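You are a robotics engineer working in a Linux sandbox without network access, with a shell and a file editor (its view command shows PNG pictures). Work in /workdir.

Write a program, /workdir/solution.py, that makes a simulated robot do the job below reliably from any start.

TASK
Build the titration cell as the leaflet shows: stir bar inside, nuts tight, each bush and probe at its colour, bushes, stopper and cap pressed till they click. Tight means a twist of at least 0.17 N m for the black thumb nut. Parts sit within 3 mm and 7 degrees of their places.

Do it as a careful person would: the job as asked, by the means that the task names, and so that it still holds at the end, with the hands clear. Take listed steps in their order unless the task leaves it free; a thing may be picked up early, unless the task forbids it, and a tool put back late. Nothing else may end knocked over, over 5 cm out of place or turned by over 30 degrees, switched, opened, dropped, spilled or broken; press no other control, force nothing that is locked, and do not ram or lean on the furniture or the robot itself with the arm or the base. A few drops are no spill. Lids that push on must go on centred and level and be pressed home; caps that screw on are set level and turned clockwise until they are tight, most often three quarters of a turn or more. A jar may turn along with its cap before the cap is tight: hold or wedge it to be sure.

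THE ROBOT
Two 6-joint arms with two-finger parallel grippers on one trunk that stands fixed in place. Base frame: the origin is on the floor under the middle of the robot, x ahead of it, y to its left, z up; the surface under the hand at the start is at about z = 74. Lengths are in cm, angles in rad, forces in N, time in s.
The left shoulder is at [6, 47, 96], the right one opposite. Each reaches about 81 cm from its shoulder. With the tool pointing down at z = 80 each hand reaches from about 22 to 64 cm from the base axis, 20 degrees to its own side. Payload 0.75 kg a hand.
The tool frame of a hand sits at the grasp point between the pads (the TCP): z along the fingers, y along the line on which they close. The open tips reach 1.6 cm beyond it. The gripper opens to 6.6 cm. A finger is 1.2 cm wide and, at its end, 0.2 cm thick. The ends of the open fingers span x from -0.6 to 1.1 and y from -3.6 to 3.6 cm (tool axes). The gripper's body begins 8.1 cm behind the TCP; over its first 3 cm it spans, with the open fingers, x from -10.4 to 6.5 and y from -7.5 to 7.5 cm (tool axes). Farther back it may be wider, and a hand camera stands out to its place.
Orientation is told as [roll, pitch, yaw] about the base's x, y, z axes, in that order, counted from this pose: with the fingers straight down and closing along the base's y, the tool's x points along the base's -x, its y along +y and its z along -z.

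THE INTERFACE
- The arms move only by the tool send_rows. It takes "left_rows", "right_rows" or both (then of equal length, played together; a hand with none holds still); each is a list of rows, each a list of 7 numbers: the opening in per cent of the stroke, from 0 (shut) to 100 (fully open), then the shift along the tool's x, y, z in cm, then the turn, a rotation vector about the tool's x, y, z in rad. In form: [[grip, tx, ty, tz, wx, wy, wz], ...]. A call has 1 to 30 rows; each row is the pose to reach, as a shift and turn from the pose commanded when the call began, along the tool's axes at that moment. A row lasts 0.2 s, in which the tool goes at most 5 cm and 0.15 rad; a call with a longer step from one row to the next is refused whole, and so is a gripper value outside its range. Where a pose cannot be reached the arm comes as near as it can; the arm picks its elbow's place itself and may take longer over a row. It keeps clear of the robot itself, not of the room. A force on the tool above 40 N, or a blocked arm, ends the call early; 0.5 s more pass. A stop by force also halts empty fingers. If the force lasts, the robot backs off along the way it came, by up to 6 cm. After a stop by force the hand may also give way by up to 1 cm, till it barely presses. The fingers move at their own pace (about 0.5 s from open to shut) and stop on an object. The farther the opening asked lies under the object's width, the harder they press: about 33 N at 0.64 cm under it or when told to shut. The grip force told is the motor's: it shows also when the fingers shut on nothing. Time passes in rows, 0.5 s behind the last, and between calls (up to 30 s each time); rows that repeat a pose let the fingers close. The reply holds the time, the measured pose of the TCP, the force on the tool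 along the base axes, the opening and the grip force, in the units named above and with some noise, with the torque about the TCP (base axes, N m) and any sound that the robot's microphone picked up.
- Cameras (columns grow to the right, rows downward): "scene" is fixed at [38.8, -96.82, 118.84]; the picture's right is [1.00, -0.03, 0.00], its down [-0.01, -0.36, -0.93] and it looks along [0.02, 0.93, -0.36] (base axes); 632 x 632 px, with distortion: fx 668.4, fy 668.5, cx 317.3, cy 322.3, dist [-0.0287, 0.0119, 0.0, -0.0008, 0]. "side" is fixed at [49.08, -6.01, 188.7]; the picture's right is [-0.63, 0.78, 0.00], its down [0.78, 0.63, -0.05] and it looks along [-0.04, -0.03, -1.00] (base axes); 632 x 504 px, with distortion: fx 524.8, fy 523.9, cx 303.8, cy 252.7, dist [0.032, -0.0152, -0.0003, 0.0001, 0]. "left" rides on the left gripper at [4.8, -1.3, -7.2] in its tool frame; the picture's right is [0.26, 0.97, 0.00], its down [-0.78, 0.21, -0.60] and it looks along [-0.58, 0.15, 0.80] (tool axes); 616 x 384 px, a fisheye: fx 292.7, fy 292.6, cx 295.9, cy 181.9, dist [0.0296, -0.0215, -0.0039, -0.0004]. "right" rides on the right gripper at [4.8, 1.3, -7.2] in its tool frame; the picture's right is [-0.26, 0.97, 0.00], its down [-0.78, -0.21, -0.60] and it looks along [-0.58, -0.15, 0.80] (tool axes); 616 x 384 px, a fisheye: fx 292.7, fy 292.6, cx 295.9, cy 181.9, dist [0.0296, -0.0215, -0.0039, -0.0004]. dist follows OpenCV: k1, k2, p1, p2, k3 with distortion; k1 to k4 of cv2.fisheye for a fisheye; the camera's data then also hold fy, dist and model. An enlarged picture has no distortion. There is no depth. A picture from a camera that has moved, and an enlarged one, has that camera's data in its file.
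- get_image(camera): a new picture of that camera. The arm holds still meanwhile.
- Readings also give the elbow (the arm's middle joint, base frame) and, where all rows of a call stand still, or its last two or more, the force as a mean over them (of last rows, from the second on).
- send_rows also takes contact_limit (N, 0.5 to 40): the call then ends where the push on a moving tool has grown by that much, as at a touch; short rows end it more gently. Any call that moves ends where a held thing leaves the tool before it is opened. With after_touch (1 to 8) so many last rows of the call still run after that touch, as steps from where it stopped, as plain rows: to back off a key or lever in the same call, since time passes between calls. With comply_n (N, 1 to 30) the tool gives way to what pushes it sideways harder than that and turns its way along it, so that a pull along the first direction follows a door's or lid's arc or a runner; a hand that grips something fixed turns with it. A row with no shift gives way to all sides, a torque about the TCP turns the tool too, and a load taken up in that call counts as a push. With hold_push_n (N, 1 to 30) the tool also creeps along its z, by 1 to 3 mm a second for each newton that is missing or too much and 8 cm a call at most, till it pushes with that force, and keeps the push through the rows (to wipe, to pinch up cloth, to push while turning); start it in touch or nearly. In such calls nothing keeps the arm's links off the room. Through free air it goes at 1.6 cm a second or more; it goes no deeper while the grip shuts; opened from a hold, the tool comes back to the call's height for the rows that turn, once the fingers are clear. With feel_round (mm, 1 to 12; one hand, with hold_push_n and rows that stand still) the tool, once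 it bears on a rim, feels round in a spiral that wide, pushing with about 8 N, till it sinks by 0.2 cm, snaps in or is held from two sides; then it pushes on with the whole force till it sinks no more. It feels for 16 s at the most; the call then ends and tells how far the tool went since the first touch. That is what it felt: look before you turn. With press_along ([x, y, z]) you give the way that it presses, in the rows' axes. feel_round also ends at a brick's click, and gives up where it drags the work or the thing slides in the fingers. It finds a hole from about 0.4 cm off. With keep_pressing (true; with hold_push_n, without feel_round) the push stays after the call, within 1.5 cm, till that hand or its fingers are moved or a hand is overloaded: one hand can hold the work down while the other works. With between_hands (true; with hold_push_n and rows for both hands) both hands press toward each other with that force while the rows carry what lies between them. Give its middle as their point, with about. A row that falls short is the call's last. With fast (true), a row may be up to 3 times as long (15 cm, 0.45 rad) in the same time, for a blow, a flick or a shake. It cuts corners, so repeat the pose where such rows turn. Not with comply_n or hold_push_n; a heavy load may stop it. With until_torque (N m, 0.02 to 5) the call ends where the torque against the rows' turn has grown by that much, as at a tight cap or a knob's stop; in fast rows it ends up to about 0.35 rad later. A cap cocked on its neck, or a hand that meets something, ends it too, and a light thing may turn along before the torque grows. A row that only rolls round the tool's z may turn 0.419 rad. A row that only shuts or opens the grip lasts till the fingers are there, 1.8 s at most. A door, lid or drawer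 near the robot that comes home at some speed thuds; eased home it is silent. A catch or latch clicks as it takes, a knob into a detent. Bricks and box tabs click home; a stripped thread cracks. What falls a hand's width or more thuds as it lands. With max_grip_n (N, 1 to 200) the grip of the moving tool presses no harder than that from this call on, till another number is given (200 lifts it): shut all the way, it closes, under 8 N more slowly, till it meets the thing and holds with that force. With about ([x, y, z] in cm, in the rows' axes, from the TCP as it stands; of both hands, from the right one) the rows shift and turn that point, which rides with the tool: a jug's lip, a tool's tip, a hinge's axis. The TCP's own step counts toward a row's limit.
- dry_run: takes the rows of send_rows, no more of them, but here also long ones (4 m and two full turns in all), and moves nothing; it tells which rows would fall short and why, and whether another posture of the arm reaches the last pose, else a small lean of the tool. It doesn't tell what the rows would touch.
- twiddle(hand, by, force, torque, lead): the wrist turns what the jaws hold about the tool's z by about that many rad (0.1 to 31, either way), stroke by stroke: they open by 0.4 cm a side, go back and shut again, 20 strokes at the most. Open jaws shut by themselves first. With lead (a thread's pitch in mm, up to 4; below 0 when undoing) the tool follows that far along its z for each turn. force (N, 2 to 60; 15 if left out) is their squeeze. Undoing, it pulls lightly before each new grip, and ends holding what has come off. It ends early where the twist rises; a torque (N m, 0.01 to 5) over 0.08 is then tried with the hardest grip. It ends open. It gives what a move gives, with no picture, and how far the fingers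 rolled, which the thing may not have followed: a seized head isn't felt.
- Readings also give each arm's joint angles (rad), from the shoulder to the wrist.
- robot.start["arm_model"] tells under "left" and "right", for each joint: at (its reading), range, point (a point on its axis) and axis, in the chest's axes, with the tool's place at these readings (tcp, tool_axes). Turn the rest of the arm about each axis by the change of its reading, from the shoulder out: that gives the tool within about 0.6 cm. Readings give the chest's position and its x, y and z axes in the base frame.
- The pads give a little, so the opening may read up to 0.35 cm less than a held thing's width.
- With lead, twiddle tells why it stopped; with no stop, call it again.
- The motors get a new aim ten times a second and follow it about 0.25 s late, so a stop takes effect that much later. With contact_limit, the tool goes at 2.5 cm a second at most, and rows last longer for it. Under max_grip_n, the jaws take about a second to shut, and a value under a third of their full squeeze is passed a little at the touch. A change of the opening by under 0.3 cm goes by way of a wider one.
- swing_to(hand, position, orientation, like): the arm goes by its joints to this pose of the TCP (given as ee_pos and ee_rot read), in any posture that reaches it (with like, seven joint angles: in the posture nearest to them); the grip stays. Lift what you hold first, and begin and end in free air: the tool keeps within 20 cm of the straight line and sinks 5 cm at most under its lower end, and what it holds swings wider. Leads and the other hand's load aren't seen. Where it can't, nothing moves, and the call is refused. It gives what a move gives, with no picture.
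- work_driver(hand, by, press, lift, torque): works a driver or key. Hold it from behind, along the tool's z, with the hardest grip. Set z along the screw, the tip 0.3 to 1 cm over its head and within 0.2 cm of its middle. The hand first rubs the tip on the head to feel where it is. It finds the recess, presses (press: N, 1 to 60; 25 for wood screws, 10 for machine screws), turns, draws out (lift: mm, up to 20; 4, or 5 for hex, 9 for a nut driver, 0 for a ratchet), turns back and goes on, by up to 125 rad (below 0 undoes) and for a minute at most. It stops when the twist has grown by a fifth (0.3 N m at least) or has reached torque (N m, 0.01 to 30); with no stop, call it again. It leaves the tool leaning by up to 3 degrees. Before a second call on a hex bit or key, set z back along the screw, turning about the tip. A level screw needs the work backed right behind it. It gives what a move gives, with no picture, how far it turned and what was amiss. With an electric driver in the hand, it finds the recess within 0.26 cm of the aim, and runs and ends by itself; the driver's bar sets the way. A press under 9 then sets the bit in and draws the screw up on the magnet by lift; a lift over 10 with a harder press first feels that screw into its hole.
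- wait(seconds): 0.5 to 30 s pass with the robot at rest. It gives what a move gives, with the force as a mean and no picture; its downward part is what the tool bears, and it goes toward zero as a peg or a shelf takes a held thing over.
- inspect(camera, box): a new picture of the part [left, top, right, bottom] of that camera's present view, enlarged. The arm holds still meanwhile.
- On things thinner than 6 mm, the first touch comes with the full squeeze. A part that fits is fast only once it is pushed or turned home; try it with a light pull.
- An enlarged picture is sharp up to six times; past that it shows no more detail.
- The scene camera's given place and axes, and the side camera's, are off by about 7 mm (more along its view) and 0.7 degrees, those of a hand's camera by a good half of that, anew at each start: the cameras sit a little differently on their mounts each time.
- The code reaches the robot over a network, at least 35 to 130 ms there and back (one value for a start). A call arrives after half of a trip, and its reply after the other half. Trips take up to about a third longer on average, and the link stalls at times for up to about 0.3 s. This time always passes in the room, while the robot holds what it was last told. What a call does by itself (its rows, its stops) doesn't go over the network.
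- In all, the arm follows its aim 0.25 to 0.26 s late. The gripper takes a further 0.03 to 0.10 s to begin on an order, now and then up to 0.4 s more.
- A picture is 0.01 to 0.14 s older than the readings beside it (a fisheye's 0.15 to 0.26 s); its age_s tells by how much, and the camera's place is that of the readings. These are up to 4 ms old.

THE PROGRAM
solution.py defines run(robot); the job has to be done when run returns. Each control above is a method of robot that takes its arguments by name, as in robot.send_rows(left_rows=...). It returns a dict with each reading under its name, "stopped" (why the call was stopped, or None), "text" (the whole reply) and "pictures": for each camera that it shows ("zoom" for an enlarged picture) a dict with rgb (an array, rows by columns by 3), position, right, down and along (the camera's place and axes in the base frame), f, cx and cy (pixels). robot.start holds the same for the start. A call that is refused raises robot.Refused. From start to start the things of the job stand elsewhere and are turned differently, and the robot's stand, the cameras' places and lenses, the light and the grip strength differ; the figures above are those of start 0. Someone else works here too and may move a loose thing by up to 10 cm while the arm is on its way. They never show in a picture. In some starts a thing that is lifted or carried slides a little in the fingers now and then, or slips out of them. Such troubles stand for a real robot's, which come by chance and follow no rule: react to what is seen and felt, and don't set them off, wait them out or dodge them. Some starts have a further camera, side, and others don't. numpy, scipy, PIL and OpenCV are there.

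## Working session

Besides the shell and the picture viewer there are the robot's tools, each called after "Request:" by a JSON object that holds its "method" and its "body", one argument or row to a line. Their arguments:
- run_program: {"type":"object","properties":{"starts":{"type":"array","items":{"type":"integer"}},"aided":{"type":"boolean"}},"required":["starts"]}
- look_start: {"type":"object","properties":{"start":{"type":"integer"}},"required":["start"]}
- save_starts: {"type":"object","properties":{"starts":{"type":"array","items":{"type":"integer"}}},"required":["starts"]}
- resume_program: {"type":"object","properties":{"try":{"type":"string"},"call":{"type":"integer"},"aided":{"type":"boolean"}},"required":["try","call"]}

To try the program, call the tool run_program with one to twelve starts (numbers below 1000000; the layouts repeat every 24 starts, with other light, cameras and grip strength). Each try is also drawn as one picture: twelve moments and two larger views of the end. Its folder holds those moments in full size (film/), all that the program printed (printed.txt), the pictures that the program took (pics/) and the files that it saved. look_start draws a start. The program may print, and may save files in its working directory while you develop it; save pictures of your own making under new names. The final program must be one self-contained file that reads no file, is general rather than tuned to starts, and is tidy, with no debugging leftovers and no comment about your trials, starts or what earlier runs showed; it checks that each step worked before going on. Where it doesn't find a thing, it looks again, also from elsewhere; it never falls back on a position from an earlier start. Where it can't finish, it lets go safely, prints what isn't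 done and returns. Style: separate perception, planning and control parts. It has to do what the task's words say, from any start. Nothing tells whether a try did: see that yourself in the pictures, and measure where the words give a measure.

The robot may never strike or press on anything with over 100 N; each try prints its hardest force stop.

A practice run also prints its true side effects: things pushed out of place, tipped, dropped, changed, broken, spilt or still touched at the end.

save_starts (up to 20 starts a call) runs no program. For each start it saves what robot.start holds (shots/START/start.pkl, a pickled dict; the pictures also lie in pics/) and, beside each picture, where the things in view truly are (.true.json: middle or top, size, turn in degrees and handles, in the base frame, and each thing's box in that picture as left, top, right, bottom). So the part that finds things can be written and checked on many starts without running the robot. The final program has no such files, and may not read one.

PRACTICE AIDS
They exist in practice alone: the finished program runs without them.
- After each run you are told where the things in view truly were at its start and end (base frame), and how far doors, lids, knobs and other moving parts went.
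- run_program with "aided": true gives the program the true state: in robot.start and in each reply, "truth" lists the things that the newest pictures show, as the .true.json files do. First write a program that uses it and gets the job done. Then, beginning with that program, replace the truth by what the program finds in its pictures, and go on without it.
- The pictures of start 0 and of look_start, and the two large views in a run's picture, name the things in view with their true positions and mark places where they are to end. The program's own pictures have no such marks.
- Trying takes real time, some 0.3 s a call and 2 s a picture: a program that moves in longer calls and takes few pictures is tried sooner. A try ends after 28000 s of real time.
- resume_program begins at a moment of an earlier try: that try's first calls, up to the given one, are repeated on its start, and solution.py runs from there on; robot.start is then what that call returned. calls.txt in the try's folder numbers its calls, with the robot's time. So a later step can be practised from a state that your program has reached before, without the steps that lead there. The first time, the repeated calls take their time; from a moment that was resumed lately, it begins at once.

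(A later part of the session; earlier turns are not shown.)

View /workdir/v/a.png

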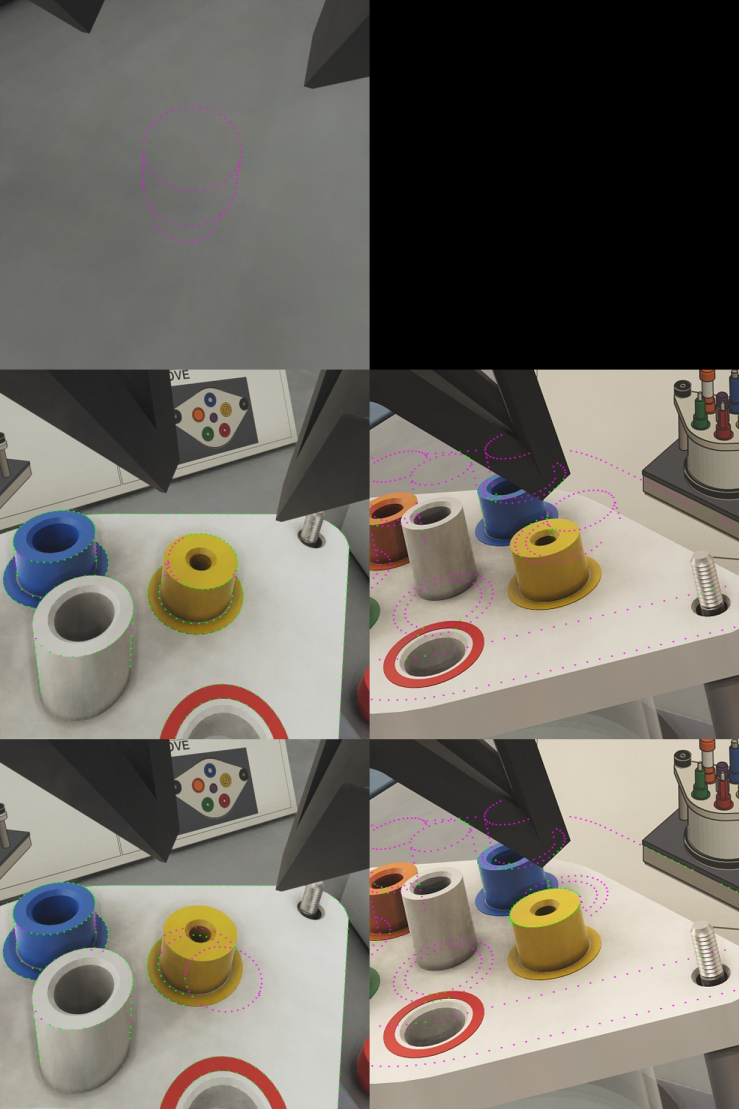

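```bash
cd /workdir; ls; wc -l src/*; cat src/a_geometry.py src/b_things.py
```

```text
_all.py
a.log
an1.py
an2.py
an3.py
an4.py
bak
bundle.py
camu.py
cat.py
cells.pkl
cells0.pkl
cells1.pkl
dev.py
e1.py
ed.py
hook.py
klib.py
meas.py
mk.py
mont.py
mounts.pkl
old
pics
runs
shots
solution.py
src
start0
t1.py
t10.py
t11.py
t12.py
t13.py
t14.py
t15.py
t16.py
t17.py
t18.py
t19.py
t2.py
t20.py
t21.py
t22.py
t23.pkl
t23.py
t24.py
t25.py
t26.py
t27.py
t3.pkl
t3.py
t4.py
t4_0.pkl
t4_1.pkl
t4_2.pkl
t4_5.pkl
t5.py
t6.py
t7.py
t8.py
t9.py
tab.py
top.log
v
x
xlib.py
   344 src/a_geometry.py
   242 src/b_things.py
    92 src/c_linkage.py
   324 src/d_vision.py
   363 src/e_perception.py
   298 src/f_planning.py
   213 src/g_control.py
   333 src/h_job.py
  2209 total
import copy
import heapq
import itertools
from dataclasses import dataclass, field
from functools import cached_property, lru_cache

import cv2
import numpy as np
from scipy.spatial import ConvexHull
from scipy.spatial.transform import Rotation

# ======================================================================================
# Geometry (cm, rad)
# ======================================================================================

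UP = np.array([0.0, 0.0, 1.0])
ORIGIN = np.zeros(3)


def unit(v):
    v = np.asarray(v, float)
    return v / (np.linalg.norm(v, axis=-1, keepdims=True) + 1e-12)


def wrap(angle):
    return (angle + np.pi) % (2 * np.pi) - np.pi


def plane_turn(angle, i, j):
    """The rotation, or a stack of them, that takes axis i toward axis j."""
    R = np.zeros((*np.shape(angle), 3, 3))
    R[..., 3 - i - j, 3 - i - j] = 1.0
    R[..., i, i] = R[..., j, j] = np.cos(angle)
    R[..., j, i] = np.sin(angle)
    R[..., i, j] = -R[..., j, i]
    return R


def rot_z(angle):
    return plane_turn(angle, 0, 1)


def rot_y(angle):
    return plane_turn(angle, 2, 0)


def rot_exp(w):
    return Rotation.from_rotvec(np.array(w, float)).as_matrix()


def rot_log(R):
    return Rotation.from_matrix(R).as_rotvec()


def rot_between(a, b):
    """The least rotation that takes direction a to direction b."""
    axis = np.cross(a, b)
    return rot_exp(unit(axis) * np.arctan2(np.linalg.norm(axis), np.dot(a, b)))


def bearing(v):
    return np.arctan2(v[1], v[0])


def flat_distance(a, b):
    return float(np.hypot(a[0] - b[0], a[1] - b[1]))


def grid(*axes):
    return np.array(list(itertools.product(*axes)), float)


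def span(half, step):
    """Evenly spaced values from -half to half, with 0 among them."""
    count = int(np.ceil(half / step - 1e-9))
    return np.linspace(-half, half, 2 * count + 1)


def lever(arm):
    """Takes a twist about one point to the same twist about a point that lies arm from it."""
    matrix = np.eye(6)
    matrix[:3, 3:] = np.cross(np.eye(3), arm).T
    return matrix


class Pose:
    """A rigid transform: rotation R, then shift p."""

    def __init__(self, p=ORIGIN, R=np.eye(3)):
        self.p, self.R = np.array(p, float), np.array(R, float)

    def __matmul__(self, other):
        R = self.R @ other.R
        return Pose(self.R @ other.p + self.p, 1.5 * R - 0.5 * R @ R.T @ R)  # kept orthonormal

    def __call__(self, points):
        return np.asarray(points, float) @ self.R.T + self.p

    def inverse(self):
        return Pose(-self.R.T @ self.p, self.R.T)

    def shifted(self, shift):
        return Pose(self.p + shift, self.R)

    def raised(self, height):
        return self.shifted(UP * height)

    def turned(self, R, about):
        return Pose(about + R @ (self.p - about), R @ self.R)

    def nudged(self, twist):
        """Shifted and turned about its own origin, both along the outer axes."""
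        return Pose(self.p + twist[:3], rot_exp(twist[3:]) @ self.R)

    def spun(self, angle):
        """Turned about its own z axis."""
        return Pose(self.p, self.R @ rot_z(angle))

    def toward(self, other, share):
        return self.nudged(share * self.twist_to(other))

    def twist_to(self, other):
        return np.r_[other.p - self.p, rot_log(other.R @ self.R.T)]

    @property
    def axis(self):
        return self.R[:, 2]

    @property
    def tilt(self):
        return float(np.arccos(np.clip(self.R[2, 2], -1, 1)))

    @property
    def yaw(self):
        return bearing(self.R[:, 0])


class Solid:
    """A convex body, kept as its corners and its bounding planes."""

    def __init__(self, corners):
        hull = ConvexHull(np.asarray(corners, float))
        self.corners, self.faces = hull.points[hull.vertices], hull.points[hull.simplices]
        self.planes = np.unique(hull.equations.round(6), axis=0)
        self.middle = (self.corners.min(0) + self.corners.max(0)) / 2
        self.radius = np.linalg.norm(self.corners - self.middle, axis=1).max()

    def distance(self, points):
        """Signed distance; it errs on the short side near corners."""
        return (points @ self.planes[:, :3].T + self.planes[:, 3]).max(-1)

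    def surface(self, spacing):
        """Its corners, and points all over its faces about spacing apart."""
        points = [self.corners]
        for face in self.faces:
            count = int(2 * np.ptp(face, axis=0).max() / spacing) + 1
            shares = grid(range(count + 1), range(count + 1))
            shares = shares[shares.sum(1) <= count] / count
            points.append(face[0] + shares @ (face[1:] - face[0]))
        points = np.vstack(points)
        _, first = np.unique((points / spacing).round(), axis=0, return_index=True)
        return points[np.union1d(first, np.arange(len(self.corners)))]

    def hides(self, eye, points, grow):
        """Which of the points lie behind the solid, grown by a margin, as seen from eye."""
        rays = points - eye
        slope = rays @ self.planes[:, :3].T
        slope[np.abs(slope) < 1e-9] = 1e-9
        t = -(self.planes[:, :3] @ eye + self.planes[:, 3] - grow) / slope
        enter = np.where(slope < 0, t, 0.0).max(1)
        leave = np.where(slope > 0, t, 1.0).min(1)
        return enter < np.minimum(leave, 1 - 0.03 / np.linalg.norm(rays, axis=1))


def circle(radius, count, at=(0.0, 0.0), phase=0.0):
    a = phase + np.arange(count) * 2 * np.pi / count
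    return np.c_[np.cos(a), np.sin(a)] * radius + at


def rectangle(half_x, half_y, at=(0.0, 0.0), rounding=0.0):
    signs = np.array([[1, 1], [-1, 1], [-1, -1], [1, -1]])
    centres = signs * [half_x - rounding, half_y - rounding] + at
    if not rounding:
        return centres
    return outline(np.vstack([circle(rounding, 12, c) for c in centres]))


def outline(points):
    return points[ConvexHull(points).vertices]


def at_height(points, z):
    return np.c_[points, np.full(len(points), z)]


def slab(polygon, z0, z1):
    return Solid(np.vstack([at_height(polygon, z0), at_height(polygon, z1)]))


class Shape:
    """What a thing looks like (edge samples) and the room it takes (convex solids).

    An edge sample holds its point, its tangent, the normals of the two faces that meet in
    it, and two contrasts as RGB weights: the thing against its background, for when the
    edge is an outline, and the first face against the second, for when both are seen.
    Solids hide what lies behind them or within their halo; glass only takes room.
    """

    def __init__(self, spacing=0.1, solids=(), halo=0.05):
        self.spacing, self.halo = spacing, halo
        self.edges = np.zeros((0, 6, 3))
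        self.solids, self.glass = list(solids), []

    @cached_property
    def hull(self):
        return Solid(np.vstack([solid.corners for solid in self.solids + self.glass]))

    @cached_property
    def skin(self):
        return np.vstack([solid.surface(0.6) for solid in self.solids + self.glass])

    def add_edges(self, points, tangent, first, second, look, crease=ORIGIN):
        columns = np.broadcast_arrays(points, tangent, unit(first), unit(second), look, crease)
        self.edges = np.concatenate([self.edges, np.stack(columns, 1)])
        return self

    def line(self, a, b, first, second, look, crease=ORIGIN):
        a, b = np.array(a, float), np.array(b, float)
        count = max(1, round(np.linalg.norm(b - a) / self.spacing))
        points = a + (b - a) * ((np.arange(count) + 0.5) / count)[:, None]
        return self.add_edges(points, unit(b - a), first, second, look, crease)

    def rim(self, radius, z, first, second, look, crease=ORIGIN, at=(0.0, 0.0)):
        """A level circle between two faces whose normals are given as (radial, upward)."""
        count = int(np.clip(2 * np.pi * radius / self.spacing, 20, 120))
        radial = at_height(circle(1.0, count), 0.0)
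        return self.add_edges(radial * radius + [*at, z], np.cross(UP, radial),
                              radial * first[0] + UP * first[1],
                              radial * second[0] + UP * second[1], look, crease)

    def paint(self, radius, z, contrast, at=(0.0, 0.0)):
        """A circle on a level face, with the contrast of its inside against its outside."""
        return self.rim(radius, z, (-0.01, 1), (0.01, 1), ORIGIN, contrast, at)

    def lathe(self, profile, look, at=(0.0, 0.0), top=ORIGIN, ends=(True, True), solid=True):
        """A convex body of revolution; profile lists (radius, z) from the bottom up."""
        profile = np.array(profile, float)
        steps = np.diff(profile, axis=0)
        normals = [(0, -1), *unit(steps[:, ::-1] * [1, -1]), (0, 1)]
        last = len(profile) - 1
        for k, (radius, z) in enumerate(profile):
            if (k > 0 or ends[0]) and (k < last or ends[1]):
                self.rim(radius, z, normals[k + 1], normals[k], look,
                         top if k == last else ORIGIN, at)
        sides = 40
        spokes = at_height(circle(1.0, sides), 0.0)
        before, after = (at_height(circle(1.0, sides, phase=s * np.pi / sides), 0.0)
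                         for s in (-1, 1))
        for (r0, z0), (r1, z1), (out, up) in zip(profile, profile[1:], normals[1:]):
            if z1 - z0 > 0.25:
                for spoke, a, b in zip(spokes, before, after):
                    self.line(spoke * r0 + [*at, z0], spoke * r1 + [*at, z1],
                              a * out + UP * up, b * out + UP * up, look)
        if solid:
            self.solids.append(Solid(np.vstack([at_height(circle(r, 16, at), z)
                                                for r, z in profile])))
        return self

    def loft(self, lower, upper, look, top=ORIGIN, rims=(None, None)):
        """A convex body between two level polygons (n x 3) that run anticlockwise."""
        normals = unit(np.cross(np.roll(lower, -1, 0) - lower, upper - lower))
        below, above = (look if rim is None else rim for rim in rims)
        for k, normal in enumerate(normals):
            following = (k + 1) % len(lower)
            self.line(upper[k], upper[following], UP, normal, above, top)
            self.line(lower[k], lower[following], normal, -UP, below)
            self.line(lower[k], upper[k], normals[k - 1], normal, look)
        self.solids.append(Solid(np.vstack([lower, upper])))
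        return self

    def prism(self, polygon, z0, z1, look, top=ORIGIN, rims=(None, None)):
        return self.loft(at_height(polygon, z0), at_height(polygon, z1), look, top, rims)

    def finished(self):
        """Drops the samples that have no contrast to look for."""
        self.edges = self.edges[np.abs(self.edges[:, 4:]).sum((1, 2)) > 0]
        return self


class Body:
    """A shape at a place."""

    def __init__(self, name, shape, pose=None):
        self.name, self.shape, self.pose = name, shape, pose

    def at(self, pose):
        return Body(self.name, self.shape, pose)

    @property
    def middle(self):
        return self.pose(self.shape.hull.middle)

    @property
    def top(self):
        return self.pose(self.shape.hull.corners)[:, 2].max()

    @property
    def bottom(self):
        return self.pose(self.shape.hull.corners)[:, 2].min()

    def gaps(self, points, most):
        """How far each point lies from the body, counted up to most."""
        gaps = np.full(len(points), float(most))
        hull = self.shape.hull
        near = np.flatnonzero(((points - self.middle) ** 2).sum(1) < (hull.radius + most) ** 2)
        if len(near):
            local = (points[near] - self.pose.p) @ self.pose.R
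            for solid in self.shape.solids + self.shape.glass:
                gaps[near] = np.minimum(gaps[near], solid.distance(local))
        return gaps

    def gap_to(self, other, most):
        """How far two bodies lie apart, counted up to most."""
        pairs = (self, other), (other, self)
        for a, b in pairs:
            if a.shape.hull.distance((b.middle - a.pose.p) @ a.pose.R) > b.shape.hull.radius + most:
                return most
        return min(a.gaps(b.pose(b.shape.skin), most).min() for a, b in pairs)

    def hides(self, eye, points, grow):
        hidden = np.zeros(len(points), bool)
        eye, points = (eye - self.pose.p) @ self.pose.R, (points - self.pose.p) @ self.pose.R
        rays = unit(points - eye)

        def in_line(solid):
            offset = solid.middle - eye
            return offset @ offset - (rays @ offset) ** 2 < (solid.radius + 2 * abs(grow)) ** 2

        if in_line(self.shape.hull).any():
            for solid in self.shape.solids:
                near = in_line(solid) & ~hidden
                if near.any():
                    hidden[near] = solid.hides(eye, points[near], grow)
        return hidden
# ======================================================================================
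# The things of the job, and the gripper
# ======================================================================================

TABLE = 74.0

LIGHT = np.full(3, 1 / 3)
DARK = -LIGHT
EITHER = np.full(3, 9.0)
SLATE = np.array([-0.7, -1.3, 2.0])
HUE = {"red": np.array([1.0, -0.5, -0.5]), "green": np.array([-0.8, 1.0, -0.2]),
       "blue": np.array([-0.8, -0.2, 1.0]), "yellow": np.array([0.5, 0.5, -1.0]),
       "orange": np.array([1.0, 0.0, -1.0]), "purple": np.array([1.0, -2.0, 1.0])}

# The cell and its lid: x runs to the rear, y to the left; the origin lies under the middle.
STUDS = np.array([[1.4, 7.8], [1.4, -7.8]])
PORTS = {colour: 3.3 * rot_z(k * 2 * np.pi / 5)[:2, 0]
         for k, colour in enumerate(["blue", "orange", "green", "red", "yellow"])}
PLATE_TOP, VESSEL_FLOOR, POST_TOP, STUD_TOP = 3.4, 3.85, 10.0, 12.15
LID_TOP, BOSS_TOP = 1.0, 3.0
SPIGOT, BUSH_TOP, STEM = 1.0, 2.2, 1.2
RACK_TOP = 6.8
THREAD_PITCH = 0.1


def rod(radius, z0, z1, chamfer=0.0):
    return [(radius, z0), (radius, z1 - chamfer)] + [(radius - chamfer, z1)] * (chamfer > 0)


def cell_shape():
    shape = Shape(0.4)
    shape.prism(rectangle(6.52, 9.53), PLATE_TOP - 0.4, PLATE_TOP, SLATE, rims=(ORIGIN, None))
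    shape.prism(rectangle(6.15, 9.12), 0.0, PLATE_TOP - 0.4, ORIGIN, rims=(DARK, None))
    shape.lathe([(5.6, PLATE_TOP), (5.6, PLATE_TOP + 1.02)], DARK, solid=False)
    shape.solids.append(slab(circle(5.6, 32), PLATE_TOP, VESSEL_FLOOR))
    shape.rim(5.0, POST_TOP + 0.03, (0, 1), (1, 0), LIGHT, LIGHT)
    shape.paint(4.63, POST_TOP + 0.03, DARK)
    inner, outer = circle(4.63, 16), circle(5.1, 16)
    shape.glass = [slab(np.vstack([inner[[k - 1, k]], outer[[k - 1, k]]]), PLATE_TOP, POST_TOP)
                   for k in range(16)]
    shape.spacing = 0.25
    for at in STUDS:
        shape.lathe([(0.635, PLATE_TOP), (0.635, POST_TOP)], EITHER, at, top=LIGHT)
        shape.lathe(rod(0.29, POST_TOP, STUD_TOP + 0.05, 0.1), EITHER, at, ends=(False, True))
    return shape.finished()


def lid_shape():
    shape = Shape(0.3)
    rim = outline(np.vstack([circle(5.4, 72), *(circle(1.3, 24, at) for at in STUDS)]))
    shape.prism(rim, 0.0, LID_TOP, LIGHT, top=LIGHT)
    shape.spacing = 0.2
    for colour, at in PORTS.items():
        shape.paint(1.32, LID_TOP, HUE[colour], at)
        shape.paint(1.02, LID_TOP, -HUE[colour], at)
    shape.lathe([(0.9, LID_TOP), (0.9, BOSS_TOP)], EITHER, top=LIGHT, ends=(False, True))
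    return shape.finished()


def stack(*sections):
    """A turned part; each section is a profile with its contrast."""
    shape = Shape(0.15)
    for k, (profile, look) in enumerate(sections):
        below = sections[k - 1][0][-1][0] if k else 0.0
        above = sections[k + 1][0][0][0] if k + 1 < len(sections) else 0.0
        shape.lathe(profile, look, top=LIGHT, ends=(below < profile[0][0], above < profile[-1][0]))
    return shape.finished()


def laid(shape):
    """How a turned part lies on its side: on the face of its hull under its middle."""
    corners = shape.hull.corners
    side = np.c_[np.hypot(corners[:, 0], corners[:, 1]), corners[:, 2]]
    planes = ConvexHull(np.vstack([side, side * [-1, 1]])).equations
    planes = planes[planes[:, 0] > 0.9]
    bulk = np.array([ConvexHull(solid.corners).volume for solid in shape.solids])
    weight = bulk @ [solid.middle[2] for solid in shape.solids] / bulk.sum()
    out, along, offset = planes[np.argmax(planes[:, 1] * weight + planes[:, 2])]
    return Pose([0, 0, -offset], rot_y(np.pi / 2 + np.arctan2(along, out)))


@dataclass(eq=False)
class Kind:
    """A sort of part. Its origin is the middle of the end that goes in first; z is its axis."""
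    shape: Shape
    colour: str
    band: tuple                 # the stretch of its axis within which the fingertips hold it
    width: float                # its width there
    entry: float = 0.0          # its way from the first touch to its seat
    sides: int = 0              # how many turns about its axis look alike; 0 for a round part
    clicks: bool = False
    thread: float = 0.0         # the last stretch of that way, which has to be screwed down
    stands: bool = True         # whether it can stand on the table
    rests: dict = field(default_factory=dict)

    def __post_init__(self):
        self.length = self.shape.hull.corners[:, 2].max()
        self.mark = UP * np.mean(self.band)
        if self.stands:
            self.rests["upright"] = Pose()
        if self.sides != 1:
            self.rests["lying"] = laid(self.shape)
        if self.stands and self.sides != 1:
            self.rests["overturned"] = Pose(UP * self.length, rot_y(np.pi))


def bush_kind(colour):
    shape = stack((rod(0.77, 0, SPIGOT), HUE[colour]), (rod(0.99, SPIGOT, BUSH_TOP), HUE[colour]))
    return Kind(shape, colour, (SPIGOT + 0.55, BUSH_TOP), 1.98, SPIGOT, clicks=True)


def probe_kind(colour, shaft, shaft_radius, radius, body, pin_radius, sides=0):
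    top = shaft + body
    shape = stack((rod(shaft_radius, 0, shaft), EITHER))
    if sides:
        shape.prism(circle(radius, sides), shaft, top - 0.1, HUE[colour])
    else:
        shape.lathe(rod(radius, shaft, top, 0.1), HUE[colour])
    shape.lathe(rod(pin_radius, top, top + 1.0, 0.07), EITHER, ends=(False, True)).finished()
    return Kind(shape, colour, (shaft + 0.6, top - 0.1), 2 * radius, shaft, sides, stands=False,
                rests={"racked": Pose(UP * (RACK_TOP - shaft))})


def tube_kind(shaft=3.2):
    shape = stack((rod(0.5, 0, shaft), EITHER), (rod(0.8, shaft, shaft + 0.8), HUE["orange"]))
    shape.lathe(rod(0.66, shaft + 1.0, shaft + 3.5), HUE["orange"], ends=(False, True), solid=False)
    shape.lathe(rod(0.8, shaft + 3.5, shaft + 4.2), EITHER, ends=(False, True), solid=False)
    shape.glass.append(slab(circle(0.8, 16), shaft + 0.8, shaft + 4.2))
    return Kind(shape.finished(), "orange", (shaft + 0.6, shaft + 4.0), 1.6, shaft, stands=False,
                rests={"racked": Pose(UP * (RACK_TOP - shaft))})


CELL = cell_shape()
BLOCK = Shape(0.2).prism(rectangle(2.0, 2.0, rounding=0.3), 0.0, 2.2, EITHER, top=EITHER)
BLOCK.paint(0.5, 2.2, DARK).finished()
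SOCKET = Shape(solids=[slab(circle(2.5, 8), 0.0, RACK_TOP)])
LID = Kind(lid_shape(), "white", (LID_TOP + 0.5, BOSS_TOP), 1.8, STUD_TOP - POST_TOP, sides=1)
BAR = Kind(Shape(0.15).lathe([(0.28, 0), (0.46, 0.22), (0.46, 3.18), (0.28, 3.4)], LIGHT).finished(),
           "white", (0.3, 3.1), 0.9, stands=False)
NUT = Kind(stack((rod(0.72, 0, 0.4), DARK), (rod(1.24, 0.4, 1.5), DARK)).paint(0.34, 1.5, DARK),
           "black", (0.5, 1.5), 2.5, STUD_TOP - POST_TOP - LID_TOP, thread=0.62)
STOPPER = Kind(stack((rod(0.51, 0, STEM), EITHER), (rod(0.79, STEM, 2.96), HUE["purple"])),
               "purple", (STEM + 0.7, 2.9), 1.6, STEM, clicks=True)
CAP = Kind(stack((rod(1.1, 0, 1.3, 0.09), HUE["orange"])), "orange", (0.45, 1.3), 2.2, 1.0, clicks=True)
BUSHES = {colour: bush_kind(colour) for colour in PORTS}
PROBES = {"blue": probe_kind("blue", 6.2, 0.5, 0.75, 3.2, 0.45),
          "yellow": probe_kind("yellow", 6.2, 0.3, 0.7, 2.4, 0.3),
          "green": probe_kind("green", 6.2, 0.4, 0.7, 2.4, 0.3),
          "red": probe_kind("red", 5.8, 0.3, 0.7, 2.4, 0.3, sides=6),
          "orange": tube_kind()}


class Part(Body):
    """A loose part, and the seat on another body where it belongs."""

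    def __init__(self, name, kind, host, seat):
        super().__init__(name, kind.shape)
        self.kind, self.host, self.seat = kind, host, Pose(seat)
        self.fitted, self.last_seen = False, None
        self.tried = []         # the tool poses in which the fingers have missed it

    def lose(self, near):
        self.pose, self.last_seen = None, near

    @property
    def home(self):
        return self.host.pose @ self.seat

    def home_for(self, pose):
        """Of the poses in which it sits right, the one nearest to a pose."""
        home, sides = self.home, self.kind.sides
        spin = (home.inverse() @ pose.turned(rot_between(pose.axis, home.axis), pose.p)).yaw
        return home.spun(spin - wrap(spin * sides) / sides if sides else spin)

    def height_of(self, pose):
        """How far over its seat it is at a pose."""
        return self.home.inverse()(pose.p)[2]

    @property
    def is_started(self):
        """Whether it stands in the mouth of its seat, or deeper."""
        local = self.home.inverse() @ self.pose
        mouth = local(UP * (self.kind.entry - local.p[2]))
        return (local.p[2] < self.kind.entry - 0.1 and local.tilt < 0.2
                and np.hypot(*mouth[:2]) < 0.3)

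    @property
    def is_down(self):
        """Whether it sits as deep in its seat as pushing takes it."""
        corners = self.shape.hull.corners
        rise = (self.home.inverse() @ self.pose)(corners)[:, 2] - corners[:, 2]
        return self.is_started and rise.max() < self.kind.thread + 0.18


def parts_list(cell):
    """The parts, grouped by the leaflet's steps and in their order."""
    bar = Part("stir bar", BAR, cell, UP * VESSEL_FLOOR)
    lid = Part("lid", LID, cell, UP * POST_TOP)
    nuts = [Part(f"{side} thumb nut", NUT, cell, [*at, POST_TOP + LID_TOP])
            for side, at in zip(("left", "right"), STUDS)]
    bushes = {colour: Part(f"{colour} bush", kind, lid, [*PORTS[colour], LID_TOP - SPIGOT])
              for colour, kind in BUSHES.items()}
    stopper = Part("stopper", STOPPER, lid, UP * (BOSS_TOP - STEM))
    probes = {colour: Part(f"{colour} probe", kind, bushes[colour], UP * (BUSH_TOP - kind.entry))
              for colour, kind in PROBES.items()}
    cap = Part("cap", CAP, probes["orange"], UP * (PROBES["orange"].length - CAP.entry))
    return [[bar], [lid], nuts, list(bushes.values()), [stopper], list(probes.values()), [cap]]


# The gripper, in tool axes.
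STROKE = 6.6
FINGERTIP = np.array([0.38, 0.0, 1.63])
PAD = np.array([FINGERTIP[0], 0.0, 0.75])
FINGER_TIP = np.array([[0.87, 0.22], [-0.11, 0.22], [-0.11, 0.0], [0.87, 0.0]])
FINGER_BASE = np.array([[1.8, 2.5], [-1.67, 2.5], [-1.67, 0.38], [1.8, 0.38]])
FINGER_BASE_Z = -3.3
PALM = Shape(solids=[slab(rectangle(3.4, 7.5), -11.1, -8.1),
                     slab(rectangle(1.8, 2.5, (4.8, 0)), -10.0, -7.0),
                     slab(rectangle(2.7, 2.3, (-7.7, 0)), -12.5, -8.1),
                     slab(rectangle(4.5, 3.3, (-2.0, 0)), -15.0, -10.0),
                     slab(circle(3.6, 8), -22.5, -11.0)], halo=0.5)
BENCH = Body("bench", Shape(solids=[slab(rectangle(3.0, 60.0, (15.5, 0)), 80.0, 83.6),
                                    *(slab(circle(7.5, 8, (6, y)), 83.0, 99.0) for y in (-47, 47))]),
             Pose())
FOREARM = Shape(solids=[slab(circle(3.4, 8), -2.0, 31.0)], halo=0.5)


@lru_cache(maxsize=None)
def finger_shape(width):
    """Both fingers, open by width."""
    shape = Shape(0.12, halo=0.1)
    for side in (1, -1):
        base, tip = (((corners + [0, width / 2]) * [1, side])[::side]
                     for corners in (FINGER_BASE, FINGER_TIP))
        shape.loft(at_height(base, FINGER_BASE_Z), at_height(tip, FINGERTIP[2]), DARK,
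                   rims=(ORIGIN, None))
        shape.solids.append(Solid([(sign * x, side * (y + width / 2), z) for sign in (-1, 1)
                                   for x, y1, z in ((1.9, 2.5, FINGER_BASE_Z), (2.9, 3.0, -4.6),
                                                    (2.9, 3.0, -5.6), (2.2, 3.0, -8.1))
                                   for y in (0.3, y1)]))
    shape.edges = shape.edges[shape.edges[:, 0, 2] > -1.8]
    return shape.finished()
```

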